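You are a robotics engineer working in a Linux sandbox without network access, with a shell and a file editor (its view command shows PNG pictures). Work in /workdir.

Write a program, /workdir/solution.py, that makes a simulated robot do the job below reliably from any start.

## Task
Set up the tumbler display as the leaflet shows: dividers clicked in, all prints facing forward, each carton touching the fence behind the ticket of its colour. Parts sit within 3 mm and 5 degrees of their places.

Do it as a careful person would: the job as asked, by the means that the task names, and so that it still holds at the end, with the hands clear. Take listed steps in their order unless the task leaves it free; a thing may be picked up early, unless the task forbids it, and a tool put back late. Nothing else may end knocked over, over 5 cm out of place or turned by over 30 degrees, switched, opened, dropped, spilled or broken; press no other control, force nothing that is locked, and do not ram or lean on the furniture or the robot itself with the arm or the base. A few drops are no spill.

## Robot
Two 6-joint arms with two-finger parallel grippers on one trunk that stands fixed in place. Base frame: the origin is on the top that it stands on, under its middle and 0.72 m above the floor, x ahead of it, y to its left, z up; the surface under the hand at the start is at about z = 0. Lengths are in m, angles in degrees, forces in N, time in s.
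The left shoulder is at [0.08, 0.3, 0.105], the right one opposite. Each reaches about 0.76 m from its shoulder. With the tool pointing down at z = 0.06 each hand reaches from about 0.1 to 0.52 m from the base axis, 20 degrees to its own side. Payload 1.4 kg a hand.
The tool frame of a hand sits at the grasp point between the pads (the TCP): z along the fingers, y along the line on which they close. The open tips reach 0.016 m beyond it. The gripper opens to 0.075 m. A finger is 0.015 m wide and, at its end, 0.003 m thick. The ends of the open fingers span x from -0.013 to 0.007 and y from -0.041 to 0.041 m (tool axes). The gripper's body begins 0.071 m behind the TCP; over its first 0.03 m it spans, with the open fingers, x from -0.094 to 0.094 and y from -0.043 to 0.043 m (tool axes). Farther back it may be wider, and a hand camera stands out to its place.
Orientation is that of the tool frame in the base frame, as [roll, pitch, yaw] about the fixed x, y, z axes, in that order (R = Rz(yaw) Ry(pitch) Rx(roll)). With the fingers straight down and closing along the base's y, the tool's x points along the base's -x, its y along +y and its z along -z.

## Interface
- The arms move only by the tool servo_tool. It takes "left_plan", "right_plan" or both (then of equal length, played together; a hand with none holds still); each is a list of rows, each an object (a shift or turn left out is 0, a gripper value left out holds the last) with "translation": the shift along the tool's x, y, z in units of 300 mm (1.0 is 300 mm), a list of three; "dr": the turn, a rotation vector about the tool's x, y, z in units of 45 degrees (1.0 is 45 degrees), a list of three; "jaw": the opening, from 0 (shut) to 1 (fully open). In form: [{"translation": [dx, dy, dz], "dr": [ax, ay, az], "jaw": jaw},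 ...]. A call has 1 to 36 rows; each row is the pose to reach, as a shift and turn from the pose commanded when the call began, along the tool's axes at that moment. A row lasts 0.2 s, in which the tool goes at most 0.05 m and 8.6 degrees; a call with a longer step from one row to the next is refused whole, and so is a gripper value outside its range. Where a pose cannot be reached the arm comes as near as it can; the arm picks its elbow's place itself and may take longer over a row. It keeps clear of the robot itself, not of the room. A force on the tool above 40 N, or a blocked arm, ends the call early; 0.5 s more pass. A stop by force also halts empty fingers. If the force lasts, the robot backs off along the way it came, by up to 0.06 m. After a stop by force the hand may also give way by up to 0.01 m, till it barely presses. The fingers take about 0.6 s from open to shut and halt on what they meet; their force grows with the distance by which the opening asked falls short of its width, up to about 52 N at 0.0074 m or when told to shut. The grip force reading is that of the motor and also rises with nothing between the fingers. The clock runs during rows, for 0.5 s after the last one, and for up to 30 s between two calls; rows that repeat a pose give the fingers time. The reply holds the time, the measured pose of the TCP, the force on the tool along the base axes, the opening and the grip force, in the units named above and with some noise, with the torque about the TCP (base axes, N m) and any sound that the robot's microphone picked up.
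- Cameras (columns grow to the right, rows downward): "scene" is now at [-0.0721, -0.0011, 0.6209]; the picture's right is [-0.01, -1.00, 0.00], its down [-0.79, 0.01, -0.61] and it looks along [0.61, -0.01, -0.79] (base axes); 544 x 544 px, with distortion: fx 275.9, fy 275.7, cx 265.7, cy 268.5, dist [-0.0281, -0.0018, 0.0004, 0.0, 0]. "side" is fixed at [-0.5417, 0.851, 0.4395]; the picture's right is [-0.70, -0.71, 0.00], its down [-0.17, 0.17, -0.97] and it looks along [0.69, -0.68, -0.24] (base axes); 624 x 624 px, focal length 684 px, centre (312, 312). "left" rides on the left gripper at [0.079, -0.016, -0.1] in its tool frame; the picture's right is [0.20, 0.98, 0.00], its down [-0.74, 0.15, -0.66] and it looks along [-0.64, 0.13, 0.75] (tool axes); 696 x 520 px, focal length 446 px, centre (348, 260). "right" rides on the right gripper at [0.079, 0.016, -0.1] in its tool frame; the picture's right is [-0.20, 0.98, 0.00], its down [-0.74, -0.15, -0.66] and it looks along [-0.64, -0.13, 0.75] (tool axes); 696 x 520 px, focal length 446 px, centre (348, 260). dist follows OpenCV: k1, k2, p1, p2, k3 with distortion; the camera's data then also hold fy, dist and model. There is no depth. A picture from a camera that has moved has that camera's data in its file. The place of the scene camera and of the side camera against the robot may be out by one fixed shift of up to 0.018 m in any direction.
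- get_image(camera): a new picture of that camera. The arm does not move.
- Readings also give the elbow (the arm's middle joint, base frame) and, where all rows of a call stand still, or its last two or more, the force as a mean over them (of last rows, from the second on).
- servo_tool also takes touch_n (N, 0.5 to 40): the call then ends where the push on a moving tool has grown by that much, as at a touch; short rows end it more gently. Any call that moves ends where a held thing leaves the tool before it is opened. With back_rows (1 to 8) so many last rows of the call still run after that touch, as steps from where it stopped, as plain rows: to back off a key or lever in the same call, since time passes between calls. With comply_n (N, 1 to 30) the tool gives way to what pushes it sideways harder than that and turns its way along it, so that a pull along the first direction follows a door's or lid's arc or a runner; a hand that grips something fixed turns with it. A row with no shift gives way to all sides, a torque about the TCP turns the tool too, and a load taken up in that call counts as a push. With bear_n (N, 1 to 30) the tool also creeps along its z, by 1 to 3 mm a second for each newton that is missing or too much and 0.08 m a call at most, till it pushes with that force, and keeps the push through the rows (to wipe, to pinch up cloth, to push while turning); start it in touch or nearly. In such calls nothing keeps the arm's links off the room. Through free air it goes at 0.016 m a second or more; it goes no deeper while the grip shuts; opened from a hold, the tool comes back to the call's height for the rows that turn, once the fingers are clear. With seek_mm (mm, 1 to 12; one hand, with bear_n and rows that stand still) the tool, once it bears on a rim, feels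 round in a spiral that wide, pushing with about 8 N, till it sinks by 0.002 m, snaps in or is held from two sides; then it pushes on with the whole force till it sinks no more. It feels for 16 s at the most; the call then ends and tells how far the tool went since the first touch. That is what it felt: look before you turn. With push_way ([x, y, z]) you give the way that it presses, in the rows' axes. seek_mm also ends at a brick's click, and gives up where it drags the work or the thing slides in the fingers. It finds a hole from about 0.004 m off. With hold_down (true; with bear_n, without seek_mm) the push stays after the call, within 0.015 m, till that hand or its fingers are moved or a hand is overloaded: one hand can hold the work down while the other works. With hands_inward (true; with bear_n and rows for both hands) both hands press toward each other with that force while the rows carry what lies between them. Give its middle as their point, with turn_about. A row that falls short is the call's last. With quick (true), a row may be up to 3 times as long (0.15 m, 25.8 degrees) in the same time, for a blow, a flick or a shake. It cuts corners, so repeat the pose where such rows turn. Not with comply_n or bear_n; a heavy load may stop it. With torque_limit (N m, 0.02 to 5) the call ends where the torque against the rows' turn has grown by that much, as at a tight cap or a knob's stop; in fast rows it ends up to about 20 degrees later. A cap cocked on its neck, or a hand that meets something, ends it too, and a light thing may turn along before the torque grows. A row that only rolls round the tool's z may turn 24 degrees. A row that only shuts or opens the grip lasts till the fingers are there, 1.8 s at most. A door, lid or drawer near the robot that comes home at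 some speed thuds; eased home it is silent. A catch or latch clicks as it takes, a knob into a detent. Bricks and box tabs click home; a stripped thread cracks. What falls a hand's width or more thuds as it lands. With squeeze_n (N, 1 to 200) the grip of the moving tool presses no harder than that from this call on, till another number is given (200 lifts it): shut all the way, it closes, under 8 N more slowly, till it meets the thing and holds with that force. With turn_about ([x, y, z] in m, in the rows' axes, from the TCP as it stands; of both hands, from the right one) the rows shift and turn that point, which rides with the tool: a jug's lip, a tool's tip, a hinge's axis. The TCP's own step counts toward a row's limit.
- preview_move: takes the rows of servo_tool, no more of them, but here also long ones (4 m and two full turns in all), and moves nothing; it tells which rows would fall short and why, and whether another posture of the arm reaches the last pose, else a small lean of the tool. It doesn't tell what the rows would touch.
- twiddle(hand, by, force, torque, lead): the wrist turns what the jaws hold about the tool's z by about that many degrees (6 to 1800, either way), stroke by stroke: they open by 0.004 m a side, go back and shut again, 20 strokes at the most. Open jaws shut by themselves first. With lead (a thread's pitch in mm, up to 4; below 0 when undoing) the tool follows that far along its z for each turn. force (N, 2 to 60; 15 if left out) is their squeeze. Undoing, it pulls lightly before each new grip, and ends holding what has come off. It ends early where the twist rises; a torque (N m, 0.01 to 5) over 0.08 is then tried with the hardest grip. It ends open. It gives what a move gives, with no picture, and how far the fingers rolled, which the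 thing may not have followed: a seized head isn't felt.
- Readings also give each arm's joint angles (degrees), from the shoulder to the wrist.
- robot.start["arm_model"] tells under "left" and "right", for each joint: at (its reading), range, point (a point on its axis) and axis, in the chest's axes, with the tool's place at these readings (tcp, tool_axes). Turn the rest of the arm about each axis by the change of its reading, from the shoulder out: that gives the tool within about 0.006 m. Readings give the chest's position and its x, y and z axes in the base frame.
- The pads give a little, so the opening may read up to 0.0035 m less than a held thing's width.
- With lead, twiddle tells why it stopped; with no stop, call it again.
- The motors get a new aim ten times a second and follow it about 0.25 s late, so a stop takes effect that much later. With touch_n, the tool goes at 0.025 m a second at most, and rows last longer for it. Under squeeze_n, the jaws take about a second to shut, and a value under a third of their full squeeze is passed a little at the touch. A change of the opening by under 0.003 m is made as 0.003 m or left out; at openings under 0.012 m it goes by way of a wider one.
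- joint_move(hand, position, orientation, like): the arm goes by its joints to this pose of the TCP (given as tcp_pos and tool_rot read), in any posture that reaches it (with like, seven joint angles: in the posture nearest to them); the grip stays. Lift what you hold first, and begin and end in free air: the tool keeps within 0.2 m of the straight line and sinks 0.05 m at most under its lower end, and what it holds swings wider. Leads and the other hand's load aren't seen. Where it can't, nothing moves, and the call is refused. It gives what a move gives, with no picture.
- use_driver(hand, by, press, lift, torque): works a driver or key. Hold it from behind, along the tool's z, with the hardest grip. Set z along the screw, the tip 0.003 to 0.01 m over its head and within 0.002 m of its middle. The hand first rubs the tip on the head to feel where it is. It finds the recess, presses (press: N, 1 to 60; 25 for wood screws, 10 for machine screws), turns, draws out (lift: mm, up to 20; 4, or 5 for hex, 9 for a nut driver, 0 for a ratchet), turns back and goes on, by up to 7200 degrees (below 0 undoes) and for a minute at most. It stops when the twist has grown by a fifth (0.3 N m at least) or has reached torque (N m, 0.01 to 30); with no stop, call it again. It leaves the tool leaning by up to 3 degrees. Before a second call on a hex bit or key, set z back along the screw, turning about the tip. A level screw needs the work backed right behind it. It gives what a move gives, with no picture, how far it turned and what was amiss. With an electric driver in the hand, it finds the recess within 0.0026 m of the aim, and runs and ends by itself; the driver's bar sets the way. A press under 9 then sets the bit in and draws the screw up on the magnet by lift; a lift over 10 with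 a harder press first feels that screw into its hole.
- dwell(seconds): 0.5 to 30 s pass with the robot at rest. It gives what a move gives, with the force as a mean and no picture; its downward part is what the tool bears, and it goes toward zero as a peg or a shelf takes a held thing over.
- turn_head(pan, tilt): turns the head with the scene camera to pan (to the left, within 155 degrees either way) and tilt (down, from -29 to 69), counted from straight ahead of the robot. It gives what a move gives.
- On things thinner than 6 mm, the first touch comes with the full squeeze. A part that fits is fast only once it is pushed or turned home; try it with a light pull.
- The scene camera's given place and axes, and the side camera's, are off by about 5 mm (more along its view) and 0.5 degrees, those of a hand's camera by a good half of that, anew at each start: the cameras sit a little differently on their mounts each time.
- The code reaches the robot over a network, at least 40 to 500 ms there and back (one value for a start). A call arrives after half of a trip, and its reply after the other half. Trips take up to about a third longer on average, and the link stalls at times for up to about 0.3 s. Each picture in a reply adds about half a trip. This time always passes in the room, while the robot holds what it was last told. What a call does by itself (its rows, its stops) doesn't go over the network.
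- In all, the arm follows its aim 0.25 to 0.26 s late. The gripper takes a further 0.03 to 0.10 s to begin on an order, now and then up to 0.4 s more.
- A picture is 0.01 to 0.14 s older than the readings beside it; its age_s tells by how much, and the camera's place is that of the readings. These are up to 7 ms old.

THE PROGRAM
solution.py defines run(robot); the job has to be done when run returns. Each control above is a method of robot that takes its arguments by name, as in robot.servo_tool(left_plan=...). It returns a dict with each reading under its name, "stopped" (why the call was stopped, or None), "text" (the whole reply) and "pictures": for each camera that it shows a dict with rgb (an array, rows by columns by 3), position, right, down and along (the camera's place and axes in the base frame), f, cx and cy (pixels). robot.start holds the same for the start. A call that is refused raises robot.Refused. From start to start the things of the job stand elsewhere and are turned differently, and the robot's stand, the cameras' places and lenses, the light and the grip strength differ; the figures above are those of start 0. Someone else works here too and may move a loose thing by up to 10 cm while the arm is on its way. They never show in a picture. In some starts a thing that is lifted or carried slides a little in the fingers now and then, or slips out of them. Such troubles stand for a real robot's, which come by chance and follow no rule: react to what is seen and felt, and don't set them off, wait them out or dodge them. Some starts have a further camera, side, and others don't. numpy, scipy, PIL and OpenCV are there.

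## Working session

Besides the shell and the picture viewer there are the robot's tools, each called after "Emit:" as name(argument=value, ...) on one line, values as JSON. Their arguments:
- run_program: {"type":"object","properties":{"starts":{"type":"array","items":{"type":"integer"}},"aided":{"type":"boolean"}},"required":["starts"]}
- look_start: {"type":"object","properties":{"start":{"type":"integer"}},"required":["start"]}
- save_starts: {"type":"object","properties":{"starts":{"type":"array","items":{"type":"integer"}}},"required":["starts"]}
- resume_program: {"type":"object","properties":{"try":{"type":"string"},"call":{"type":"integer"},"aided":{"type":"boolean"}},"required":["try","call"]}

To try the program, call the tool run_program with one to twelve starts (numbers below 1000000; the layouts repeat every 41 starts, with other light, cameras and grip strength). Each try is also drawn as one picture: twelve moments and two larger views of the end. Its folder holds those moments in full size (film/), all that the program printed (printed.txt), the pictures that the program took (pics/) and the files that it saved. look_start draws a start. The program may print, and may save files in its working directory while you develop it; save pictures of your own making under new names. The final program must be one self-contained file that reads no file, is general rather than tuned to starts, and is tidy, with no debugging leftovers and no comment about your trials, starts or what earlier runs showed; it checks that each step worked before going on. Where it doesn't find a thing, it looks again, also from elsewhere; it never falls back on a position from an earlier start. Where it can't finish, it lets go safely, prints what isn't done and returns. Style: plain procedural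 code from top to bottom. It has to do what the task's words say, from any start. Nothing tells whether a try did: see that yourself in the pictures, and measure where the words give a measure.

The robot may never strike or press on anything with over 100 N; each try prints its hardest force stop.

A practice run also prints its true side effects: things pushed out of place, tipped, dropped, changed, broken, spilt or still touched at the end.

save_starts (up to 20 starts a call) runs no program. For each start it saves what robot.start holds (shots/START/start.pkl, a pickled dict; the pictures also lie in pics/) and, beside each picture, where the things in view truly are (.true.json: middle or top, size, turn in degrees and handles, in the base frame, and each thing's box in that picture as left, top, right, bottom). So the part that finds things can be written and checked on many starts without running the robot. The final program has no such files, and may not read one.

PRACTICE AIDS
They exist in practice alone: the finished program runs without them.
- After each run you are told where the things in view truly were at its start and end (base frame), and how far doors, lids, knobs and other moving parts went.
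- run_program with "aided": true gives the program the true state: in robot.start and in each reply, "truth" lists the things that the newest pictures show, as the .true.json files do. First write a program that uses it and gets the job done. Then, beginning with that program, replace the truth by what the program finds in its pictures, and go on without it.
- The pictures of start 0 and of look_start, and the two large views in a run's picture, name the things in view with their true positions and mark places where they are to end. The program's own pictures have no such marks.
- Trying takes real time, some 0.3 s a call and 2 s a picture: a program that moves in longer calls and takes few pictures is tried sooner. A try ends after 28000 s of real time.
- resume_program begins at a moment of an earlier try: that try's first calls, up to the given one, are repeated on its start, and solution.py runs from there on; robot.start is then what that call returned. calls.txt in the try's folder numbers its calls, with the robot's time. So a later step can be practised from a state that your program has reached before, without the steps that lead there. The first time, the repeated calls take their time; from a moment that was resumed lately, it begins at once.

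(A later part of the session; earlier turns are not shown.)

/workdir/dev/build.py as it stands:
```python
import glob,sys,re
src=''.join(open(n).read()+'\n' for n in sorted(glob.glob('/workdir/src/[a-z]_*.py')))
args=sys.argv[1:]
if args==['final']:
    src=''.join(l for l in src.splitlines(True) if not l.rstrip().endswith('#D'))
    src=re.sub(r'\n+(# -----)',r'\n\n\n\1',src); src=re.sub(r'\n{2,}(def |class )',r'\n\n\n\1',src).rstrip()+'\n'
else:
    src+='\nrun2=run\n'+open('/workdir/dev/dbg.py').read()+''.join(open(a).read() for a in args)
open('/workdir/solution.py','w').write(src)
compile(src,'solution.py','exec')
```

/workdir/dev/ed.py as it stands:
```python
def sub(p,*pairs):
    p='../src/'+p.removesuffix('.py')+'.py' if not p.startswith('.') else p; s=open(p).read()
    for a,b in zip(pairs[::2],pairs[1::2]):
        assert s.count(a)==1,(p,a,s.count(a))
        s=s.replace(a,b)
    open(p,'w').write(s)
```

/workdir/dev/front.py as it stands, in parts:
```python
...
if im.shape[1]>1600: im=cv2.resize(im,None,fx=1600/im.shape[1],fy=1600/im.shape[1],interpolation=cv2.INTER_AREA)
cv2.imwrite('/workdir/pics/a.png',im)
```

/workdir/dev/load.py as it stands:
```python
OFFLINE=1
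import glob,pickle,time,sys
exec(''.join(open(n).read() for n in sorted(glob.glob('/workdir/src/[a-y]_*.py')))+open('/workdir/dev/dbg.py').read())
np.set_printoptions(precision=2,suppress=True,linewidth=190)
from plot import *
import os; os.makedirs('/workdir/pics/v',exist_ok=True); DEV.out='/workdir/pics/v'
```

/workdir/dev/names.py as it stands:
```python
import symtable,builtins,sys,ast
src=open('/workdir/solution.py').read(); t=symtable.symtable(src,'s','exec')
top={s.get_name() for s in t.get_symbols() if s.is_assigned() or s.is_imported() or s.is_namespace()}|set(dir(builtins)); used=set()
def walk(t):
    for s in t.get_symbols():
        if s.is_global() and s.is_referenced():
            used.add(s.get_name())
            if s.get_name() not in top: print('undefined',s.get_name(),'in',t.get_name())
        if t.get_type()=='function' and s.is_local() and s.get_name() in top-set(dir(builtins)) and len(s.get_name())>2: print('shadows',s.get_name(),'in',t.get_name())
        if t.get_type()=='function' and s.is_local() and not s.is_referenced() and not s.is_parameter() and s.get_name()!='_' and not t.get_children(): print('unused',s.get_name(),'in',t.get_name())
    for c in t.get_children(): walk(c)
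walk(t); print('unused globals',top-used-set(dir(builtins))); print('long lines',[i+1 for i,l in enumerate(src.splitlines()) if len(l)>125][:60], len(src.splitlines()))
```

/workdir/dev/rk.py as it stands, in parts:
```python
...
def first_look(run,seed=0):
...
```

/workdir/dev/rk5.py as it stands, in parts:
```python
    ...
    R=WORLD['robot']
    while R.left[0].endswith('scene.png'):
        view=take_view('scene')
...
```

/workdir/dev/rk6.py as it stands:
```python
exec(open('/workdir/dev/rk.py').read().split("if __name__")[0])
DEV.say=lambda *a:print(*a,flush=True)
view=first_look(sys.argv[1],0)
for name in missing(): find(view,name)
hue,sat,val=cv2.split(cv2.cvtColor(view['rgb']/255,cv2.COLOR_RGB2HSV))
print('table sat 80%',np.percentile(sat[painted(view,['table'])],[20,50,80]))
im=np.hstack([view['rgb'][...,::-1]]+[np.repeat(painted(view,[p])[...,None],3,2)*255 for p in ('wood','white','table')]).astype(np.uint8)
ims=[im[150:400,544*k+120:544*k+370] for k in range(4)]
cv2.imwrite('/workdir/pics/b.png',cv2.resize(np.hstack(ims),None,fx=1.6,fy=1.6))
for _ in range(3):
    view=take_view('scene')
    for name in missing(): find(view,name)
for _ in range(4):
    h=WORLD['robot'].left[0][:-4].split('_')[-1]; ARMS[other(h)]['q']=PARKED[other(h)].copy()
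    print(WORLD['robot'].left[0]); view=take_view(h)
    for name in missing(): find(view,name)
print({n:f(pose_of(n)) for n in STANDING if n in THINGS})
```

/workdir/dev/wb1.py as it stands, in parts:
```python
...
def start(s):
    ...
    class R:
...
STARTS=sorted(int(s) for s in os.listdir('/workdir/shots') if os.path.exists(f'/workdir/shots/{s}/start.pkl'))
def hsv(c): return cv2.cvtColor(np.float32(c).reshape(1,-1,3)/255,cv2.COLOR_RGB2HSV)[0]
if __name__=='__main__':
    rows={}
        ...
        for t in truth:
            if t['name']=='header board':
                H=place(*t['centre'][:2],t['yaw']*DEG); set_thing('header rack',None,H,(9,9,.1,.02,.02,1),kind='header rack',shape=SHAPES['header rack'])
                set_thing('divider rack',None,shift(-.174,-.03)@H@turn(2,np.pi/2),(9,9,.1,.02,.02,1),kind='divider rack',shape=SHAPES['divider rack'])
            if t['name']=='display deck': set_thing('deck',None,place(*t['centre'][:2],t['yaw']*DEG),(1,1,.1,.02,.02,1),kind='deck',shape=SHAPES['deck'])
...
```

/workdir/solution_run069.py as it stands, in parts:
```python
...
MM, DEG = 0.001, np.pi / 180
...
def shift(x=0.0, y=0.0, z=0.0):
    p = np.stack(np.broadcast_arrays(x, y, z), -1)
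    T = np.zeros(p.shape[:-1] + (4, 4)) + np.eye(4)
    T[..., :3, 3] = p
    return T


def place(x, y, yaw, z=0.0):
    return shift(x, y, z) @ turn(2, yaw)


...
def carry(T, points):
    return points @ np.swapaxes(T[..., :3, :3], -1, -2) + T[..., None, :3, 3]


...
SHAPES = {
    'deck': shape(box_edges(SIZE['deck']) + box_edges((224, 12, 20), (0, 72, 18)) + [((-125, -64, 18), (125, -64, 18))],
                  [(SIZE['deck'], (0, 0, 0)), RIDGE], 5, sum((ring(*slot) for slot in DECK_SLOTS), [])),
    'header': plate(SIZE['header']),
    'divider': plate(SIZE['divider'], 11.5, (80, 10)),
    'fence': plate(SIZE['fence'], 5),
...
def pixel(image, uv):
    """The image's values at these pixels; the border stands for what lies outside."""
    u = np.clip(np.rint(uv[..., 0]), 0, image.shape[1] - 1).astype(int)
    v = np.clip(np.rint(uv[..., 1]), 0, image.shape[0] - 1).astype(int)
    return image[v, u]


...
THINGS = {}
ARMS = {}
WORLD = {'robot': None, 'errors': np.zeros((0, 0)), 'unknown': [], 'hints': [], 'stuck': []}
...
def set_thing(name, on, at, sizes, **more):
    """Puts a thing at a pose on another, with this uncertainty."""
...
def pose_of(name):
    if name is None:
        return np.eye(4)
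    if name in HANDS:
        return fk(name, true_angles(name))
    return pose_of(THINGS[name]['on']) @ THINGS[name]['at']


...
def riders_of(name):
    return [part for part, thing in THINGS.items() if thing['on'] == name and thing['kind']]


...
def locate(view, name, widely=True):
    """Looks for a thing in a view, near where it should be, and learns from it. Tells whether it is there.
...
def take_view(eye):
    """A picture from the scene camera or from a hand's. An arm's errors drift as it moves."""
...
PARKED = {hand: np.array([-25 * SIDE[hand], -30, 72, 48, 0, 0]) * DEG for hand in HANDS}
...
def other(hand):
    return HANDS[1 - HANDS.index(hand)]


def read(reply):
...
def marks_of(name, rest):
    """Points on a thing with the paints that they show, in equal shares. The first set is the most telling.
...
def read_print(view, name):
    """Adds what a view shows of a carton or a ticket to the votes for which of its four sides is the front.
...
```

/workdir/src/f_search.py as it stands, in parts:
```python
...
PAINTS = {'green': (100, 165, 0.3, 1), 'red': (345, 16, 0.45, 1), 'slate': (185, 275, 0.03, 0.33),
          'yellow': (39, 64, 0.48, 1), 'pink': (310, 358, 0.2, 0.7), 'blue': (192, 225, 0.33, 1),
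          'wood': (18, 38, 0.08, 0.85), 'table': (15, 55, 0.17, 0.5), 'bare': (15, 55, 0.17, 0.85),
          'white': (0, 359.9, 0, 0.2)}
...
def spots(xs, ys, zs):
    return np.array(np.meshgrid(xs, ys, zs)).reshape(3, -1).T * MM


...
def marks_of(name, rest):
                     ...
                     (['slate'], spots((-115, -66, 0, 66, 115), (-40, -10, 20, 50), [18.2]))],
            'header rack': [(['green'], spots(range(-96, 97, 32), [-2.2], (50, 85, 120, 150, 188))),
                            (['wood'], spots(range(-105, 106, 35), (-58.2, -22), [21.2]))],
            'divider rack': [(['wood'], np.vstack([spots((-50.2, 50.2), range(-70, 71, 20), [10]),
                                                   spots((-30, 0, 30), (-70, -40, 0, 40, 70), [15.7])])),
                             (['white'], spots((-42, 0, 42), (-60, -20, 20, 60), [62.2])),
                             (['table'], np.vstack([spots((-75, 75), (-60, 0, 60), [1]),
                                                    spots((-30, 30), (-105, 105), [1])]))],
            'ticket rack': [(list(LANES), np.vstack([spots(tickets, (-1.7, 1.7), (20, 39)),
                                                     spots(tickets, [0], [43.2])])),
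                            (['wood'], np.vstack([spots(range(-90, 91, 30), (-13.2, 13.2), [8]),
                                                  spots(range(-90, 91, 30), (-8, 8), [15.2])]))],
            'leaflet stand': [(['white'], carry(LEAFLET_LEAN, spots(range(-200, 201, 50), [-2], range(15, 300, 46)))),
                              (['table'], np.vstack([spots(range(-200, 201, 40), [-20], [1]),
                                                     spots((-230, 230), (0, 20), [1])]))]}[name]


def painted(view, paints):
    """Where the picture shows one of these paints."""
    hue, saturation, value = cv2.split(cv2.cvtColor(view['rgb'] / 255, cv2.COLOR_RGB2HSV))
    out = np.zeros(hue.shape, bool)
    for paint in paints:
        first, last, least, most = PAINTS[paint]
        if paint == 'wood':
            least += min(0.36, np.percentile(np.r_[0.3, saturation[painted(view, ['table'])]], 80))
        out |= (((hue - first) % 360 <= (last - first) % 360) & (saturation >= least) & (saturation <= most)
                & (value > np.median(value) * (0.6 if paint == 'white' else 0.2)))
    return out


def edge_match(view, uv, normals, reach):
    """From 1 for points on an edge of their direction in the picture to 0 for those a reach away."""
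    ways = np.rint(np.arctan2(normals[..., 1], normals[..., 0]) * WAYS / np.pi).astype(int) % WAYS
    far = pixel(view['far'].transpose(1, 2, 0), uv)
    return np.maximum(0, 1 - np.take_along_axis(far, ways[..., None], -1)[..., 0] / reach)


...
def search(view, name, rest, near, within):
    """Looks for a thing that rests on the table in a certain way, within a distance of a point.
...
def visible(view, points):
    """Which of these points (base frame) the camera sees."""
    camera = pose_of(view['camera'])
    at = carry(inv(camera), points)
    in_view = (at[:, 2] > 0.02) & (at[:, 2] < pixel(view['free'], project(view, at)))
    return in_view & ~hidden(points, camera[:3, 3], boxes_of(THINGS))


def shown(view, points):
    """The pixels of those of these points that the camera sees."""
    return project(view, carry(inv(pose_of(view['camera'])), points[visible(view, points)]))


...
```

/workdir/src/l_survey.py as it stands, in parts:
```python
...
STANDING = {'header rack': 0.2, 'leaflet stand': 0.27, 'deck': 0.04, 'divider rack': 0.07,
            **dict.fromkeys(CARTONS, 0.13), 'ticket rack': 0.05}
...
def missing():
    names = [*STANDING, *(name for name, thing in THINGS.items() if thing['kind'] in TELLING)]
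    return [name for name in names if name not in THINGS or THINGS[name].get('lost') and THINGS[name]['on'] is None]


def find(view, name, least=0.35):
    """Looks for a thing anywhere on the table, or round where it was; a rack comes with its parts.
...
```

```bash
cd /workdir/dev; python3 - <<'E'
from ed import sub
sub('f_search', '''# Ranges of hue (degrees) and of saturation. For the racks' wood, the least saturation counts from the table's.
''', '''# Ranges of hue (degrees) and of saturation, in a light that gives the table these shares of red, green and blue.
TABLE_TINT = (0.383, 0.338, 0.279)
''', "'wood': (18, 38, 0.08, 0.85)", "'wood': (18, 38, 0.36, 0.85)",
'''    """Where the picture shows one of these paints."""
    hue, saturation, value = cv2.split(cv2.cvtColor(view['rgb'] / 255, cv2.COLOR_RGB2HSV))
''', '''    """Where the picture shows one of these paints. Its colour cast is told from the bare table, and taken out."""
    table = pixel(view['rgb'], shown(view, spots(range(50, 551, 15), range(-650, 651, 15), [1]))) + 1
    casts = table / table.sum(1, keepdims=True) / TABLE_TINT
    cast = np.median(np.vstack([casts[np.abs(casts - 1).max(1) < 0.17], np.ones((9, 3))]), 0)
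    hue, saturation, value = cv2.split(cv2.cvtColor(np.float32(view['rgb'] / cast / 255), cv2.COLOR_RGB2HSV))
''', '''        if paint == 'wood':
            least += min(0.36, np.percentile(np.r_[0.3, saturation[painted(view, ['table'])]], 80))
''', '')
E
cat > wb3.py <<'E'
exec(open('wb1.py').read().split("if __name__")[0])
import io
new=painted
src=open('/workdir/src_bak21/f_search.py').read(); exec(src[src.index('def painted'):src.index('def edge_match')].replace('painted','old').replace("least +=","least = 0.08 +"))
for s in STARTS[int(sys.argv[1])::2]:
    truth=start(s); v=take_view('scene'); H=[t for t in truth if t['name']=='header board'][0]['centre']
    true={'header rack':np.array(H[:2]),'divider rack':np.array(H[:2])-(.174,.03),'ticket rack':np.array(H[:2])-(.214,.58)}
    out=[]
    for name in ('divider rack','ticket rack'):
        if visible(v,np.array([[*true[name],.03]])+spots((-20,20),(-60,0,60),[0])).mean()<.6: out.append('| hidden'.ljust(26)); continue
        out.append('|')
        for least in (0,0.33,0.36,0.39):
            painted=new if least else old; PAINTS['wood']=(18,38,least,.85)
            r,T=search(v,name,np.eye(4),(0.3,0),.75)
            out.append('%.2f%s'%(r,'*' if T is None or norm(T[:2,3]-true[name])>.028 else ' '))
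    print(str(s).ljust(6),*out,flush=True)
E
export OMP_NUM_THREADS=1; time (python3 wb3.py 0 > /tmp/a.txt 2>&1 & python3 wb3.py 1 > /tmp/b.txt 2>&1; wait); sort -n /tmp/a.txt /tmp/b.txt | grep -v "hidden.*hidden"
```

```text
0      | 0.66  0.68  0.68  0.68  | 0.50  0.56  0.56  0.56 
1      | 0.63  0.65  0.63  0.62  | hidden                  
2      | 0.69  0.72  0.70  0.69  | 0.46  0.50  0.51  0.50 
3      | 0.70  0.71  0.70  0.70  | hidden                  
4      | 0.72  0.72  0.72  0.71  | hidden                  
5      | hidden                   | 0.65  0.56  0.54  0.54 
6      | 0.60  0.63  0.60  0.57  | hidden                  
7      | 0.44  0.68  0.66  0.66  | 0.33  0.50  0.50  0.50 
8      | 0.59  0.58  0.58  0.57  | 0.57  0.50* 0.51  0.51 
9      | 0.64* 0.67* 0.67* 0.67* | 0.63  0.60  0.60  0.60 
10     | 0.61  0.63  0.63  0.63  | 0.34  0.34  0.34  0.35 
11     | 0.67  0.66  0.66  0.65  | hidden                  
12     | 0.56* 0.62* 0.56* 0.52* | hidden                  
13     | 0.59  0.63  0.63  0.63  | 0.38  0.51  0.51  0.49 
14     | 0.70  0.72  0.72  0.72  | hidden                  
15     | 0.76  0.76  0.76  0.76  | 0.31  0.31  0.32  0.32 
16     | 0.57  0.60  0.58  0.55  | hidden                  
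17     | 0.73  0.73  0.73  0.73  | 0.31* 0.32  0.32  0.31 
18     | 0.72  0.72  0.72  0.72  | 0.42  0.42  0.44  0.40 
19     | 0.74  0.73  0.74  0.74  | 0.45  0.42  0.43  0.41 
20     | 0.63  0.66  0.65  0.65  | hidden                  
21     | 0.64  0.67  0.66  0.67  | 0.50  0.54  0.52  0.52 
22     | 0.70  0.69  0.71  0.69  | hidden                  
23     | 0.53  0.62  0.61  0.59  | 0.40  0.56  0.52  0.55 
24     | 0.67  0.67  0.67  0.65  | hidden                  
25     | 0.58  0.66  0.66  0.66  | hidden                  
26     | 0.67  0.68  0.68  0.68  | 0.49  0.57  0.57  0.57 
27     | 0.62  0.63  0.62  0.58  | 0.52  0.52  0.51  0.51 
28     | 0.64  0.66  0.64  0.63  | 0.57  0.50  0.50  0.50 
29     | 0.66  0.66  0.66  0.64  | 0.48  0.51  0.51  0.51 
30     | 0.62  0.68  0.65  0.64  | hidden                  
31     | 0.48  0.61  0.61  0.60  | 0.51  0.56  0.55  0.56 
32     | 0.71  0.70  0.71  0.71  | hidden                  
33     | 0.57  0.58  0.59  0.57  | 0.47  0.54  0.57  0.56 
34     | 0.74  0.74  0.74  0.74  | 0.43  0.48  0.45  0.45 
35     | 0.55  0.66  0.66  0.64  | 0.45  0.53  0.52  0.52 
36     | 0.62  0.61  0.63  0.63  | 0.51  0.53  0.53  0.53 
37     | 0.72  0.73  0.73  0.73  | 0.37  0.44  0.42  0.42 
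38     | 0.63  0.63  0.63  0.58  | 0.41  0.28  0.28  0.28*
39     | 0.72  0.72  0.72  0.72  | 0.30  0.30  0.30  0.29 
40     | 0.68  0.71  0.70  0.70  | hidden                  
41     | 0.67  0.67  0.67  0.67  | 0.52  0.58  0.59  0.59 
53     | 0.38* 0.54* 0.53* 0.51* | hidden                  
82     | 0.10* 0.63  0.63  0.61  | 0.10* 0.55  0.51  0.50 
94     | 0.51* 0.58* 0.55* 0.47* | hidden                  
135    | 0.56* 0.63* 0.60* 0.56* | hidden                  
252    | 0.56  0.58  0.56  0.51  | hidden                  
262    | 0.62  0.64  0.62  0.62  | hidden                  
1000   | 0.09* 0.54  0.52  0.50  | hidden                  
1001   | 0.69  0.69  0.69  0.68  | 0.34  0.32  0.33  0.32 
1002   | 0.67  0.66  0.67  0.66  | 0.41  0.38  0.41  0.32 
1003   | 0.68  0.68  0.68  0.66  | 0.45* 0.44* 0.44* 0.43*
3022   | 0.63  0.63  0.63  0.59  | 0.53  0.47  0.45  0.45 
3030   | 0.17* 0.73  0.73  0.72  | 0.10* 0.50  0.50  0.45 
5000   | 0.68  0.68  0.68  0.68  | 0.25  0.27  0.27  0.26 
5001   | 0.74  0.74  0.74  0.74  | hidden                  
5002   | 0.62  0.64  0.63  0.62  | 0.62  0.59  0.59  0.59 
5004   | 0.57  0.57  0.57  0.56  | 0.47  0.52  0.51  0.44 
5005   | 0.15* 0.62  0.61  0.59  | hidden                  
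5006   | 0.72  0.72  0.72  0.69  | hidden                  
5007   | hidden                   | 0.60  0.58  0.55  0.51 
5008   | 0.63  0.61  0.61  0.58  | hidden                  
5009   | 0.64* 0.67* 0.65* 0.61  | 0.50  0.48  0.46  0.46 
5010   | 0.64  0.63  0.62  0.60  | 0.65  0.59  0.59  0.57 
5011   | 0.63  0.63  0.62  0.59  | 0.56  0.56  0.56  0.55 
5012   | 0.52  0.55  0.52  0.52  | 0.32  0.30  0.30  0.30 
5013   | 0.67  0.67  0.67  0.67  | hidden                  
5014   | 0.44* 0.42* 0.42* 0.31* | 0.64* 0.63* 0.61* 0.59*
5015   | 0.60  0.59  0.59  0.60  | 0.56  0.58  0.61  0.59 
5016   | 0.65  0.63  0.62  0.63  | hidden                  
5017   | 0.74  0.74  0.74  0.73  | 0.31  0.31  0.32  0.32 
5018   | 0.55  0.56  0.56  0.54  | hidden                  
5019   | 0.75  0.75  0.75  0.75  | 0.31  0.32  0.33  0.32 
5020   | 0.75  0.74  0.75  0.75  | 0.31  0.39  0.36  0.33 
5021   | 0.68  0.68  0.68  0.67  | 0.29  0.28* 0.28  0.28*
5022   | 0.65  0.68  0.66  0.64  | hidden                  
5023   | 0.69  0.71  0.71  0.69  | 0.47  0.49  0.51  0.49 
5024   | 0.74  0.74  0.74  0.74  | hidden                  
5025   | 0.62  0.63  0.61  0.59  | 0.63  0.53  0.52  0.51 
5026   | 0.68  0.68  0.68  0.66  | hidden                  
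5027   | 0.62  0.67  0.66  0.67  | hidden                  
5028   | 0.64  0.66  0.64  0.62  | 0.60  0.57  0.58  0.56 
5029   | 0.62  0.63  0.61  0.61  | 0.54  0.54  0.53  0.53 
5030   | 0.59  0.59  0.59  0.60  | 0.56  0.55  0.55  0.55 
5031   | 0.63  0.65  0.65  0.65  | 0.51  0.66  0.65  0.65 
5032   | 0.65  0.67  0.65  0.63  | hidden                  
5033   | 0.55  0.64  0.64  0.62  | 0.47  0.57  0.57  0.56 
5034   | 0.51  0.68  0.69  0.67  | hidden                  
5035   | 0.62  0.63  0.62  0.60  | 0.57  0.53  0.53  0.46 
5036   | 0.67  0.67  0.67  0.67  | 0.45  0.44  0.44  0.44 
5037   | 0.42  0.55  0.52  0.48  | 0.58  0.51  0.51  0.49 
5038   | 0.68  0.70  0.70  0.67  | 0.54  0.54  0.54  0.54 
20000  | 0.68  0.68  0.68  0.66  | 0.52  0.58  0.57  0.58 
20001  | 0.66  0.73  0.73  0.73  | 0.38  0.46  0.45  0.42 
real	5m20.587s
user	10m3.220s
sys	0m20.196s
```

```bash
cd /workdir/dev; python3 - <<'E'
from ed import sub
sub('f_search', "'wood': (18, 38, 0.36, 0.85)", "'wood': (18, 38, 0.34, 0.85)")
E
cat > wb4.py <<'E'
exec(open('wb1.py').read().split("if __name__")[0])
for s in map(int,sys.argv[1:]):
    truth=start(s); v=take_view('scene')
    mean=lambda key: np.mean([t['centre'][:2] for t in truth if key in t['name']] or [[np.nan]*2],0)
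    out=[]
    for name,key in (('deck','deck'),('header rack','header'),('divider rack','divider'),('ticket rack','ticket')):
        r,T=search(v,name,np.eye(4),(0.3,0),.75)
        out.append('%s %.2f %s n%d'%(name[:3],r,g((T[:2,3]-mean(key))/MM,0),sum(key in t['name'] for t in truth)))
    print(s,*out,flush=True)
E
(python3 wb4.py 9 12 1003 5014 > /tmp/a.txt 2>&1 & python3 wb4.py 5009 8 94 135 > /tmp/b.txt 2>&1; wait); cat /tmp/a.txt /tmp/b.txt; python3 rk6.py 069_start3030 2>&1 | head -12
```

```text
9 dec 0.79 [15 19] n1 hea 0.71 [22 23] n1 div 0.67 [21 25] n4 tic 0.60 [16 15] n3
12 dec 0.73 [-6 19] n1 hea 0.68 [-3 23] n1 div 0.59 [-4 22] n4 tic 0.63 [-7 14] n3
1003 dec 0.57 [12 -21] n1 hea 0.68 [5 -15] n1 div 0.68 [6 -17] n4 tic 0.43 [12 -27] n3
5014 dec 0.65 [10 -14] n1 hea 0.68 [10 -15] n1 div 0.42 [16 -13] n4 tic 0.60 [8 -14] n3
5009 dec 0.78 [15 19] n1 hea 0.69 [18 24] n1 div 0.67 [17 22] n4 tic 0.46 [21 15] n3
8 dec 0.77 [6 -23] n1 hea 0.59 [5 -21] n1 div 0.59 [7 -21] n4 tic 0.51 [9 -25] n3
94 dec 0.70 [-20 -7] n1 hea 0.67 [-19 -8] n1 div 0.58 [-18 -7] n4 tic 0.64 [-22 -9] n3
135 dec 0.73 [-9 11] n1 hea 0.69 [-14 11] n1 div 0.63 [-9 12] n4 tic 0.66 [-10 8] n3
  find header rack False [0.73 0.73 0.73] [392.0 38.5 0.0 | 0.0 0.0 -89.8]
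  find leaflet stand False [0.74 0.74 0.74] [523.4 -354.9 0.0 | -0.0 -0.0 -96.3]
  find deck False [0.75 0.75 0.75] [333.8 -251.3 0.0 | 0.0 0.0 -24.9]
  find divider rack False [0.74 0.74 0.74] [221.1 10.8 0.0 | 0.0 0.0 179.9]
  find yellow carton False [0.58 0.58 0.58] [403.9 -490.5 0.0 | -0.0 -0.0 -156.1]
  find pink carton False [0.68 0.68 0.68] [327.7 -601.7 0.0 | 0.0 0.0 16.4]
  find blue carton False [0.67 0.67 0.67] [279.7 -439.6 0.0 | 0.0 0.0 26.0]
  find ticket rack False [0.17 0.13 0.11] [349.4 -527.6 0.0 | -0.0 -0.0 -124.0]
table sat 80% [0.1  0.13 0.16]
  find ticket rack False [0.20 0.17 0.13] [459.4 -516.5 0.0 | 0.0 0.0 137.6]
  find ticket rack False [0.24 0.22 0.18] [475.4 -517.3 0.0 | 0.0 0.0 -36.7]
  find ticket rack False [0.17 0.16 0.13] [453.1 -526.5 0.0 | 0.0 0.0 118.9]
```

```bash
cd /workdir/dev; cat > wb5.py <<'E'
exec(open('wb1.py').read().split("if __name__")[0])
def balanced(view):
    table = pixel(view['rgb'], shown(view, spots(range(50, 551, 15), range(-650, 651, 15), [1]))) + 1
    casts = table / table.sum(1, keepdims=True) / TABLE_TINT
    cast = np.median(np.vstack([casts[np.abs(casts - 1).max(1) < 0.17], np.ones((9, 3))]), 0)
    return np.float32(view['rgb']/cast),cast
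if __name__=='__main__':
  data={}
  for s in STARTS:
    truth=start(s); v=take_view('scene'); rgb,cast=balanced(v)
    for t in truth:
        if t['name']=='display deck': set_thing('deck',None,place(*t['centre'][:2],t['yaw']*DEG),(1,1,.1,.02,.02,1),kind='deck',shape=SHAPES['deck']); locate(v,'deck')
    cs=[t for t in truth if t['name']=='little tumbler carton']
    for k,t in enumerate(cs): set_thing(f'c{k}',None,place(*t['centre'][:2],t['yaw']*DEG),(1,1,.1,.02,.02,1),kind='carton',shape=SHAPES['carton'])
    for k,t in enumerate(cs):
        if locate(v,f'c{k}'):
            for j,(paints,pts) in enumerate(marks_of('pink carton',np.eye(4))):
                uv=shown(v,carry(pose_of(f'c{k}'),pts*(.7,.7,1) if j==0 else pts[pts[:,2]>.1]))
                if len(uv)>2:
                    h=hsv(np.median(pixel(rgb,uv),0))[0]; col='yellow' if 20<h[0]<90 else 'blue' if 150<h[0]<260 else 'pink'
                    if col=='pink' and h[0]<100: h[0]+=360
                    data.setdefault((col,j),[]).append(h)
    for t in truth:
        if 'ticket' in t['name']:
            set_thing('t',None,place(*t['centre'][:2],t['yaw']*DEG,.005),(1,1,.1,.02,.02,1),kind='ticket',shape=SHAPES['ticket'])
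            if locate(v,'t'):
                uv=shown(v,carry(pose_of('t'),spots((-17,0,17),(-1.7,1.7),(14,33))))
                if len(uv)>2:
                    h=hsv(np.median(pixel(rgb,uv),0))[0]; col=t['name'].split()[0]
                    if col=='pink' and h[0]<100: h[0]+=360
                    data.setdefault((col,2),[]).append(h)
  P=[0,3,16,50,84,97,100]
  for k in sorted(data): h=np.array(data[k]); print(k,len(h),np.percentile(h[:,0],P).round(),np.percentile(h[:,1],P))
E
python3 wb5.py > /tmp/a.txt 2>&1 &
cat > rk7.py <<'E'
exec(open('/workdir/dev/rk.py').read().split("if __name__")[0])
src=open('wb5.py').read(); exec(src[src.index('def balanced'):src.index('\nif __name__')])
DEV.say=lambda *a:0
view=first_look(sys.argv[1],0)
rgb,cast=balanced(view); print(cast)
im=np.clip(rgb[...,::-1],0,255); m=im*0
for p,c in (('wood',(30,80,130)),('yellow',(0,255,255)),('pink',(200,100,255)),('blue',(255,100,0))): m[painted(view,[p])]=c
fr=im*(0.4+0.6*(view['free']>1))[...,None]
cv2.imwrite('/workdir/pics/a.png',cv2.resize(np.hstack([a[150:300,320:470] for a in (im,m,fr)]).astype(np.uint8),None,fx=3.4,fy=3.4,interpolation=0))
E
python3 rk7.py 069_start3030; wait; cat /tmp/a.txt
```

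```text
[0.93 1.01 1.09]
('blue', 0) 65 [206. 207. 208. 209. 210. 210. 211.] [0.5  0.53 0.55 0.56 0.57 0.58 0.59]
('blue', 1) 62 [202. 204. 206. 208. 211. 214. 227.] [0.3  0.33 0.4  0.47 0.5  0.53 0.54]
('blue', 2) 60 [187. 192. 200. 211. 219. 225. 226.] [0.13 0.16 0.19 0.24 0.33 0.37 0.38]
('pink', 0) 52 [325. 337. 339. 340. 342. 343. 370.] [0.09 0.3  0.39 0.42 0.43 0.43 0.43]
('pink', 1) 40 [341. 343. 345. 347. 354. 362. 364.] [0.03 0.3  0.35 0.41 0.43 0.43 0.44]
('pink', 2) 43 [351. 352. 359. 366. 369. 370. 372.] [0.33 0.37 0.38 0.4  0.41 0.42 0.42]
('yellow', 0) 31 [44. 45. 46. 46. 47. 47. 51.] [0.37 0.49 0.74 0.75 0.76 0.77 0.77]
('yellow', 1) 32 [41. 41. 44. 45. 45. 46. 46.] [0.55 0.58 0.64 0.71 0.74 0.77 0.78]
('yellow', 2) 50 [38. 39. 40. 41. 42. 43. 44.] [0.63 0.64 0.66 0.69 0.72 0.74 0.76]
```

View /workdir/pics/a.png

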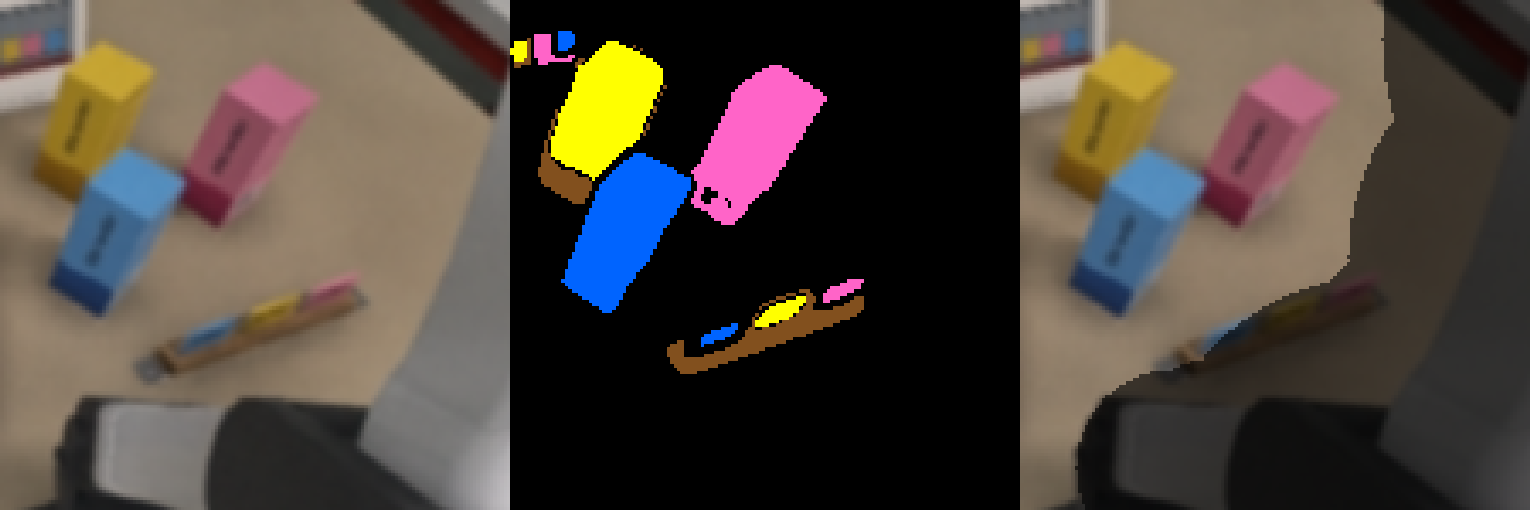

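```bash
cd /workdir/dev; cat > wb6.py <<'E'
exec(open('wb1.py').read().split("if __name__")[0])
KEY={'header rack':'header','leaflet stand':'leaflet','deck':'deck','divider rack':'divider','ticket rack':'ticket'}
for s in STARTS[int(sys.argv[1])::2]:
    truth=start(s); v=take_view('scene'); out=[]; R={}
    DEV.say=lambda *a: R.__setitem__(a[1],a[3][1:5]) if 'find' in a[0] else 0
    for name in missing(): find(v,name)
    errs={}
    for name in STANDING:
        if name in THINGS and not THINGS[name]['lost']:
            p=(pose_of('leaflet')@shift(z=.153) if 'leaf' in name else pose_of(name))[:2,3]
            c=np.array([t['centre'][:2] for t in truth if KEY.get(name,'little tumbler carton') in t['name']])
            if len(c): errs[name]=p-(c[norm(c-p,axis=1).argmin()] if 'carton' in name else c.mean(0))
    m=np.median(list(errs.values()),0)
    print(str(s).ljust(6),*['%s %s%s'%(n[:3],R[n],'-  ' if n not in errs else '*%2d'%(norm(errs[n]-m)/MM) if norm(errs[n]-m)>.015 else '   ') for n in STANDING],flush=True)
E
export OMP_NUM_THREADS=1; time (python3 wb6.py 0 > /tmp/a.txt 2>&1 & python3 wb6.py 1 > /tmp/b.txt 2>&1; wait); sort -n /tmp/a.txt /tmp/b.txt > /tmp/all.txt; wc -l /tmp/all.txt; grep '\*' /tmp/all.txt; echo; grep 'hea ....-\|lea ....-\|dec ....-\|div ....-' /tmp/all.txt
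```

```text
94 /tmp/all.txt
0      hea 0.72    lea 0.74*16 dec 0.82    div 0.68    yel 0.48    pin 0.23-   blu 0.67    tic 0.56   
2      hea 0.68    lea 0.81*16 dec 0.69    div 0.71    yel 0.05-   pin 0.71    blu 0.13-   tic 0.50   
13     hea 0.68    lea 0.79*16 dec 0.77    div 0.63    yel 0.16-   pin 0.43*25 blu 0.60    tic 0.53   
15     hea 0.73    lea 0.78*16 dec 0.77    div 0.76    yel 0.10-   pin 0.72    blu ]-   tic 0.31-  
16     hea 0.72    lea 0.79    dec 0.82    div 0.58    yel 0.45*15 pin 0.71    blu 0.54    tic 0.23-  
20     hea 0.73    lea 0.85    dec 0.78    div 0.66    yel 0.18-   pin 0.52*19 blu 0.65    tic 0.19-  
21     hea 0.63    lea 0.73*17 dec 0.81    div 0.67    yel 0.28-   pin 0.33-   blu 0.65    tic 0.51   
22     hea 0.74    lea 0.45*182 dec 0.76    div 0.70    yel 0.07-   pin 0.68    blu 0.26-   tic 0.19-  
23     hea 0.67    lea 0.75*17 dec 0.84    div 0.62    yel 0.25-   pin 0.05-   blu 0.61    tic 0.52   
26     hea 0.70    lea 0.70*21 dec 0.79    div 0.68    yel 0.49    pin 0.28-   blu 0.47    tic 0.56   
27     hea 0.63    lea 0.68*18 dec 0.76    div 0.66    yel 0.42*28 pin 0.38    blu 0.67    tic 0.52   
28     hea 0.69    lea 0.72*17 dec 0.81    div 0.66    yel 0.39    pin 0.29-   blu 0.62    tic 0.49   
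30     hea 0.73    lea 0.74*15 dec 0.78    div 0.68    yel 0.20-   pin 0.05-   blu 0.53    tic 0.15-  
33     hea 0.64    lea 0.78    dec 0.81    div 0.62    yel 0.56*18 pin 0.31-   blu 0.74    tic 0.56   
34     hea 0.70    lea 0.65*30 dec 0.71    div 0.74    yel 0.09-   pin 0.42    blu 0.10-   tic 0.47   
35     hea 0.69    lea 0.74*19 dec 0.77    div 0.66    yel 0.68    pin 0.38    blu 0.58    tic 0.52   
36     hea 0.64    lea 0.69*18 dec 0.83    div 0.61    yel 0.34-   pin 0.14-   blu 0.63    tic 0.53   
37     hea 0.71    lea 0.34-   dec 0.74    div 0.73    yel 0.05-   pin 0.70    blu 0.12-   tic 0.44*15
38     hea 0.71    lea 0.84*16 dec 0.69    div 0.64    yel 0.07-   pin 0.66    blu 0.24-   tic 0.28-  
40     hea 0.66    lea 0.71*15 dec 0.67    div 0.70    yel 0.05-   pin 0.47    blu 0.63    tic 0.17-  
41     hea 0.72    lea 0.74*15 dec 0.81    div 0.67    yel 0.45    pin 0.39    blu 0.58    tic 0.57   
82     hea 0.61    lea 0.72*17 dec 0.78    div 0.63    yel 0.59    pin 0.33-   blu 0.66    tic 0.52   
5000   hea 0.69    lea 0.83-   dec 0.70    div 0.67    yel 0.76    pin 0.38*70 blu 0.43    tic 0.28-  
5001   hea 0.69    lea 0.70*16 dec 0.72    div 0.75    yel 0.19-   pin 0.78    blu 0.31-   tic 0.36   
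5002   hea 0.66    lea 0.76*17 dec 0.78    div 0.66    yel 0.26-   pin 0.24-   blu 0.65    tic 0.57   
5004   hea 0.72    lea 0.81*15 dec 0.67    div 0.57    yel 0.22-   pin 0.66    blu 0.06-   tic 0.51   
5007   hea 0.59    lea 0.64*20 dec 0.73    div 0.56    yel 0.68    pin 0.19-   blu 0.68    tic 0.56   
5015   hea 0.62    lea 0.78*17 dec 0.83    div 0.65    yel 0.31-   pin 0.27-   blu 0.69    tic 0.60   
5016   hea 0.68    lea 0.75    dec 0.56    div 0.62    yel 0.25-   pin 0.74*19 blu 0.05-   tic 0.33-  
5017   hea 0.71    lea 0.83*15 dec 0.79    div 0.74    yel 0.22-   pin 0.56    blu 0.13-   tic 0.32-  
5023   hea 0.70    lea 0.72*17 dec 0.82    div 0.71    yel 0.46    pin 0.34-   blu 0.69    tic 0.51   
5024   hea 0.72    lea 0.52*174 dec 0.78    div 0.74    yel 0.03-   pin 0.77    blu 0.15-   tic 0.12-  
5025   hea 0.68    lea 0.72*16 dec 0.79    div 0.64    yel 0.39*20 pin 0.20-   blu 0.59    tic 0.51   
5026   hea 0.71    lea 0.44*62 dec 0.78    div 0.68    yel 0.29-   pin 0.71    blu 0.06-   tic 0.28-  
5028   hea 0.71    lea 0.69*20 dec 0.78    div 0.68    yel 0.55    pin 0.54    blu 0.46    tic 0.60   
5029   hea 0.61    lea 0.72*19 dec 0.76    div 0.63    yel 0.48    pin 0.51    blu 0.66    tic 0.53   
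5030   hea 0.69    lea 0.71*17 dec 0.80    div 0.66    yel 0.36    pin 0.24-   blu 0.61    tic 0.47   
5036   hea 0.75    lea 0.74    dec 0.68    div 0.67    yel 0.10-   pin 0.36*18 blu 0.12-   tic 0.30-  
5037   hea 0.60    lea 0.72*18 dec 0.76    div 0.60    yel 0.67    pin 0.32-   blu 0.54    tic 0.49   
5038   hea 0.72    lea 0.71*17 dec 0.82    div 0.69    yel 0.33-   pin 0.19-   blu 0.68    tic 0.55   
20000  hea 0.71    lea 0.80*15 dec 0.83    div 0.68    yel 0.53    pin 0.25-   blu 0.74    tic 0.57   
20001  hea 0.70    lea 0.32-   dec 0.72    div 0.73    yel 0.04-   pin 0.57    blu 0.12-   tic 0.47*15

6      hea 0.70    lea 0.81-   dec 0.81    div 0.62    yel 0.49    pin 0.56    blu 0.71    tic 0.12-  
11     hea 0.74    lea 0.82-   dec 0.75    div 0.69    yel 0.70    pin 0.44    blu 0.63    tic 0.28-  
17     hea 0.74    lea 0.29-   dec 0.79    div 0.73    yel 0.20-   pin 0.48    blu 0.27-   tic 0.32-  
25     hea 0.71    lea 0.81-   dec 0.76    div 0.68    yel 0.44-   pin 0.69    blu 0.68    tic 0.29-  
32     hea 0.78    lea 0.76-   dec 0.78    div 0.71    yel 0.44    pin 0.57    blu 0.70    tic 0.26-  
37     hea 0.71    lea 0.34-   dec 0.74    div 0.73    yel 0.05-   pin 0.70    blu 0.12-   tic 0.44*15
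39     hea 0.72    lea 0.83-   dec 0.75    div 0.71    yel 0.79    pin 0.07-   blu 0.53    tic 0.30-  
252    hea 0.71    lea 0.82-   dec 0.79    div 0.61    yel 0.35-   pin 0.50    blu 0.73    tic 0.10-  
1001   hea 0.74    lea 0.30-   dec 0.74    div 0.69    yel 0.24-   pin 0.57    blu 0.21-   tic 0.32-  
1003   hea 0.68    lea 0.32-   dec 0.61    div 0.69    yel 0.03-   pin 0.76    blu 0.09-   tic 0.42   
5000   hea 0.69    lea 0.83-   dec 0.70    div 0.67    yel 0.76    pin 0.38*70 blu 0.43    tic 0.28-  
5008   hea 0.66    lea 0.84-   dec 0.77    div 0.59    yel 0.46    pin 0.55    blu 0.71    tic 0.15-  
5013   hea 0.73    lea 0.83-   dec 0.71    div 0.68    yel 0.77    pin 0.42    blu 0.66    tic 0.29-  
5019   hea 0.72    lea 0.27-   dec 0.84    div 0.75    yel 0.19-   pin 0.64    blu 0.23-   tic 0.31-  
5027   hea 0.71    lea 0.74-   dec 0.68    div 0.66    yel 0.36    pin 0.74    blu 0.64    tic 0.27-  
5034   hea 0.71    lea 0.74-   dec 0.70    div 0.69    yel 0.44    pin 0.64    blu 0.72    tic 0.27-  
20001  hea 0.70    lea 0.32-   dec 0.72    div 0.73    yel 0.04-   pin 0.57    blu 0.12-   tic 0.47*15
real	6m24.720s
user	12m5.778s
sys	0m23.061s
```

```bash
cd /workdir/dev; cat > rk8.py <<'E'
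exec(open('/workdir/dev/rk.py').read().split("if __name__")[0])
src=open('wb5.py').read(); exec(src[src.index('def balanced'):src.index('\nif __name__')])
for run in sys.argv[1:]:
    DEV.say=lambda *a:0
    view=first_look(run,0)
    for name in missing(): find(view,name)
    R=WORLD['robot']; out=[g(balanced(view)[1],2)]
    while R.left[0].endswith('scene.png'):
        view=take_view('scene')
        for name in missing(): find(view,name)
    if set(missing())-{'leaflet stand'}: print(run,'missing',missing()); continue
    for n in ('deck','deck','divider rack','header rack','ticket rack'):
        h=R.left[0][:-4].split('_')[-1]
        ARMS[other(h)]['q']=PARKED[other(h)].copy()
        view=take_view(h); locate(view,n)
        if n in('divider rack','ticket rack'): out.append(g(balanced(view)[1],2))
    for t in riders_of('ticket rack'):
        THINGS[t]['paints']*=0; locate(view,t); read_print(view,t); out.append(g(THINGS[t]['paints'],1))
    print(run,*out,flush=True)
E
export OMP_NUM_THREADS=1; (python3 rk8.py 058_start3010 064_start3013 064_start3014 064_start3015 064_start3016 065_start3018 065_start3019 > /tmp/a.txt 2>&1 &
python3 rk8.py 065_start3020 065_start3021 066_start3022 066_start3023 066_start3024 066_start3025 066_start3026 > /tmp/b.txt 2>&1; wait); cat /tmp/a.txt /tmp/b.txt
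```

```text
058_start3010 [1.00 0.99 1.02] [0.99 1.00 1.00] [0.96 1.00 1.05] [0.0 0.0 0.9] [1.0 0.0 0.0] [0.0 1.0 0.0]
064_start3013 [1.02 1.01 0.95] [1.05 1.00 0.92] [1.00 1.01 0.98] [0.0 0.0 0.9] [0.0 0.0 0.0] [0.0 0.8 0.0]
064_start3014 [0.97 1.01 1.03] [0.97 1.01 1.03] [0.97 1.01 1.04] [0.0 1.0 0.0] [1.0 0.0 0.0] [0.0 0.0 1.0]
064_start3015 [1.01 1.01 0.98] [1.01 1.01 0.97] [0.96 1.01 1.04] [0.0 0.9 0.0] [1.0 0.0 0.0] [0.0 0.0 0.8]
064_start3016 [1.01 1.00 0.99] [0.98 1.01 1.02] [1.02 1.00 0.98] [0.0 0.0 0.9] [0.8 0.0 0.0] [0.0 0.9 0.0]
065_start3018 [0.97 0.99 1.05] [0.99 0.99 1.02] [0.98 1.00 1.03] [0.0 0.9 0.0] [0.9 0.0 0.0] [0.0 0.0 1.0]
065_start3019 [0.97 1.00 1.04] [0.98 1.00 1.02] [1.02 0.99 0.98] [0.0 0.9 0.0] [0.9 0.0 0.0] [0.0 0.0 1.0]
065_start3020 [1.00 1.01 0.99] [0.96 1.02 1.04] [0.99 1.00 1.01] [0.0 1.0 0.0] [0.0 0.0 0.0] [0.0 0.0 0.9]
065_start3021 [1.03 1.00 0.96] [1.00 1.01 0.98] [1.03 1.00 0.96] [0.0 0.8 0.0] [0.9 0.0 0.0] [0.0 0.0 0.9]
066_start3022 [0.98 1.00 1.02] [1.03 0.99 0.96] [0.96 1.00 1.05] [0.0 0.0 0.8] [1.0 0.0 0.0] [0.0 1.0 0.0]
066_start3023 [1.07 0.98 0.93] [1.01 1.00 0.98] [1.01 0.99 0.99] [0.0 0.0 0.6] [0.8 0.0 0.0] [0.0 0.9 0.0]
066_start3024 [1.05 0.99 0.94] [1.04 0.99 0.96] [1.05 0.98 0.96] [0.0 0.0 0.0] [0.8 0.0 0.0] [0.0 0.0 0.7]
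066_start3025 [1.01 1.00 0.97] [1.01 1.01 0.97] [1.01 1.01 0.98] [0.0 0.0 1.0] [1.0 0.0 0.0] [0.0 1.0 0.0]
066_start3026 [1.02 0.98 0.99] [0.99 0.99 1.02] [0.98 0.99 1.04] [0.0 1.0 0.0] [0.9 0.0 0.0] [0.0 0.0 0.0]
```

```bash
cd /workdir/dev; python3 build.py final; python3 names.py | grep -v 'shadows\|unused . \|unused .* in '; python3 wrap.py; cd ..; cp solution.py solution_run070.py; cp -r src src_bak22; diff solution_run069.py solution.py
```

```text
unused globals {'grasp_set', 'run', '_', 'pinch_set'}
long lines [] 2811
LEFT
1036c1036,1037
< # Ranges of hue (degrees) and of saturation. For the racks' wood, the least saturation counts from the table's.
---
> # Ranges of hue (degrees) and of saturation, in a light that gives the table these shares of red, green and blue.
> TABLE_TINT = (0.383, 0.338, 0.279)
1039c1040
<           'wood': (18, 38, 0.08, 0.85), 'table': (15, 55, 0.17, 0.5), 'bare': (15, 55, 0.17, 0.85),
---
>           'wood': (18, 38, 0.34, 0.85), 'table': (15, 55, 0.17, 0.5), 'bare': (15, 55, 0.17, 0.85),
1102,1103c1103,1107
<     """Where the picture shows one of these paints."""
<     hue, saturation, value = cv2.split(cv2.cvtColor(view['rgb'] / 255, cv2.COLOR_RGB2HSV))
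---
>     """Where the picture shows one of these paints. Its colour cast is told from the bare table, and taken out."""
>     table = pixel(view['rgb'], shown(view, spots(range(50, 551, 15), range(-650, 651, 15), [1]))) + 1
>     casts = table / table.sum(1, keepdims=True) / TABLE_TINT
>     cast = np.median(np.vstack([casts[np.abs(casts - 1).max(1) < 0.17], np.ones((9, 3))]), 0)
>     hue, saturation, value = cv2.split(cv2.cvtColor(np.float32(view['rgb'] / cast / 255), cv2.COLOR_RGB2HSV))
1107,1108d1110
<         if paint == 'wood':
<             least += min(0.36, np.percentile(np.r_[0.3, saturation[painted(view, ['table'])]], 80))
```

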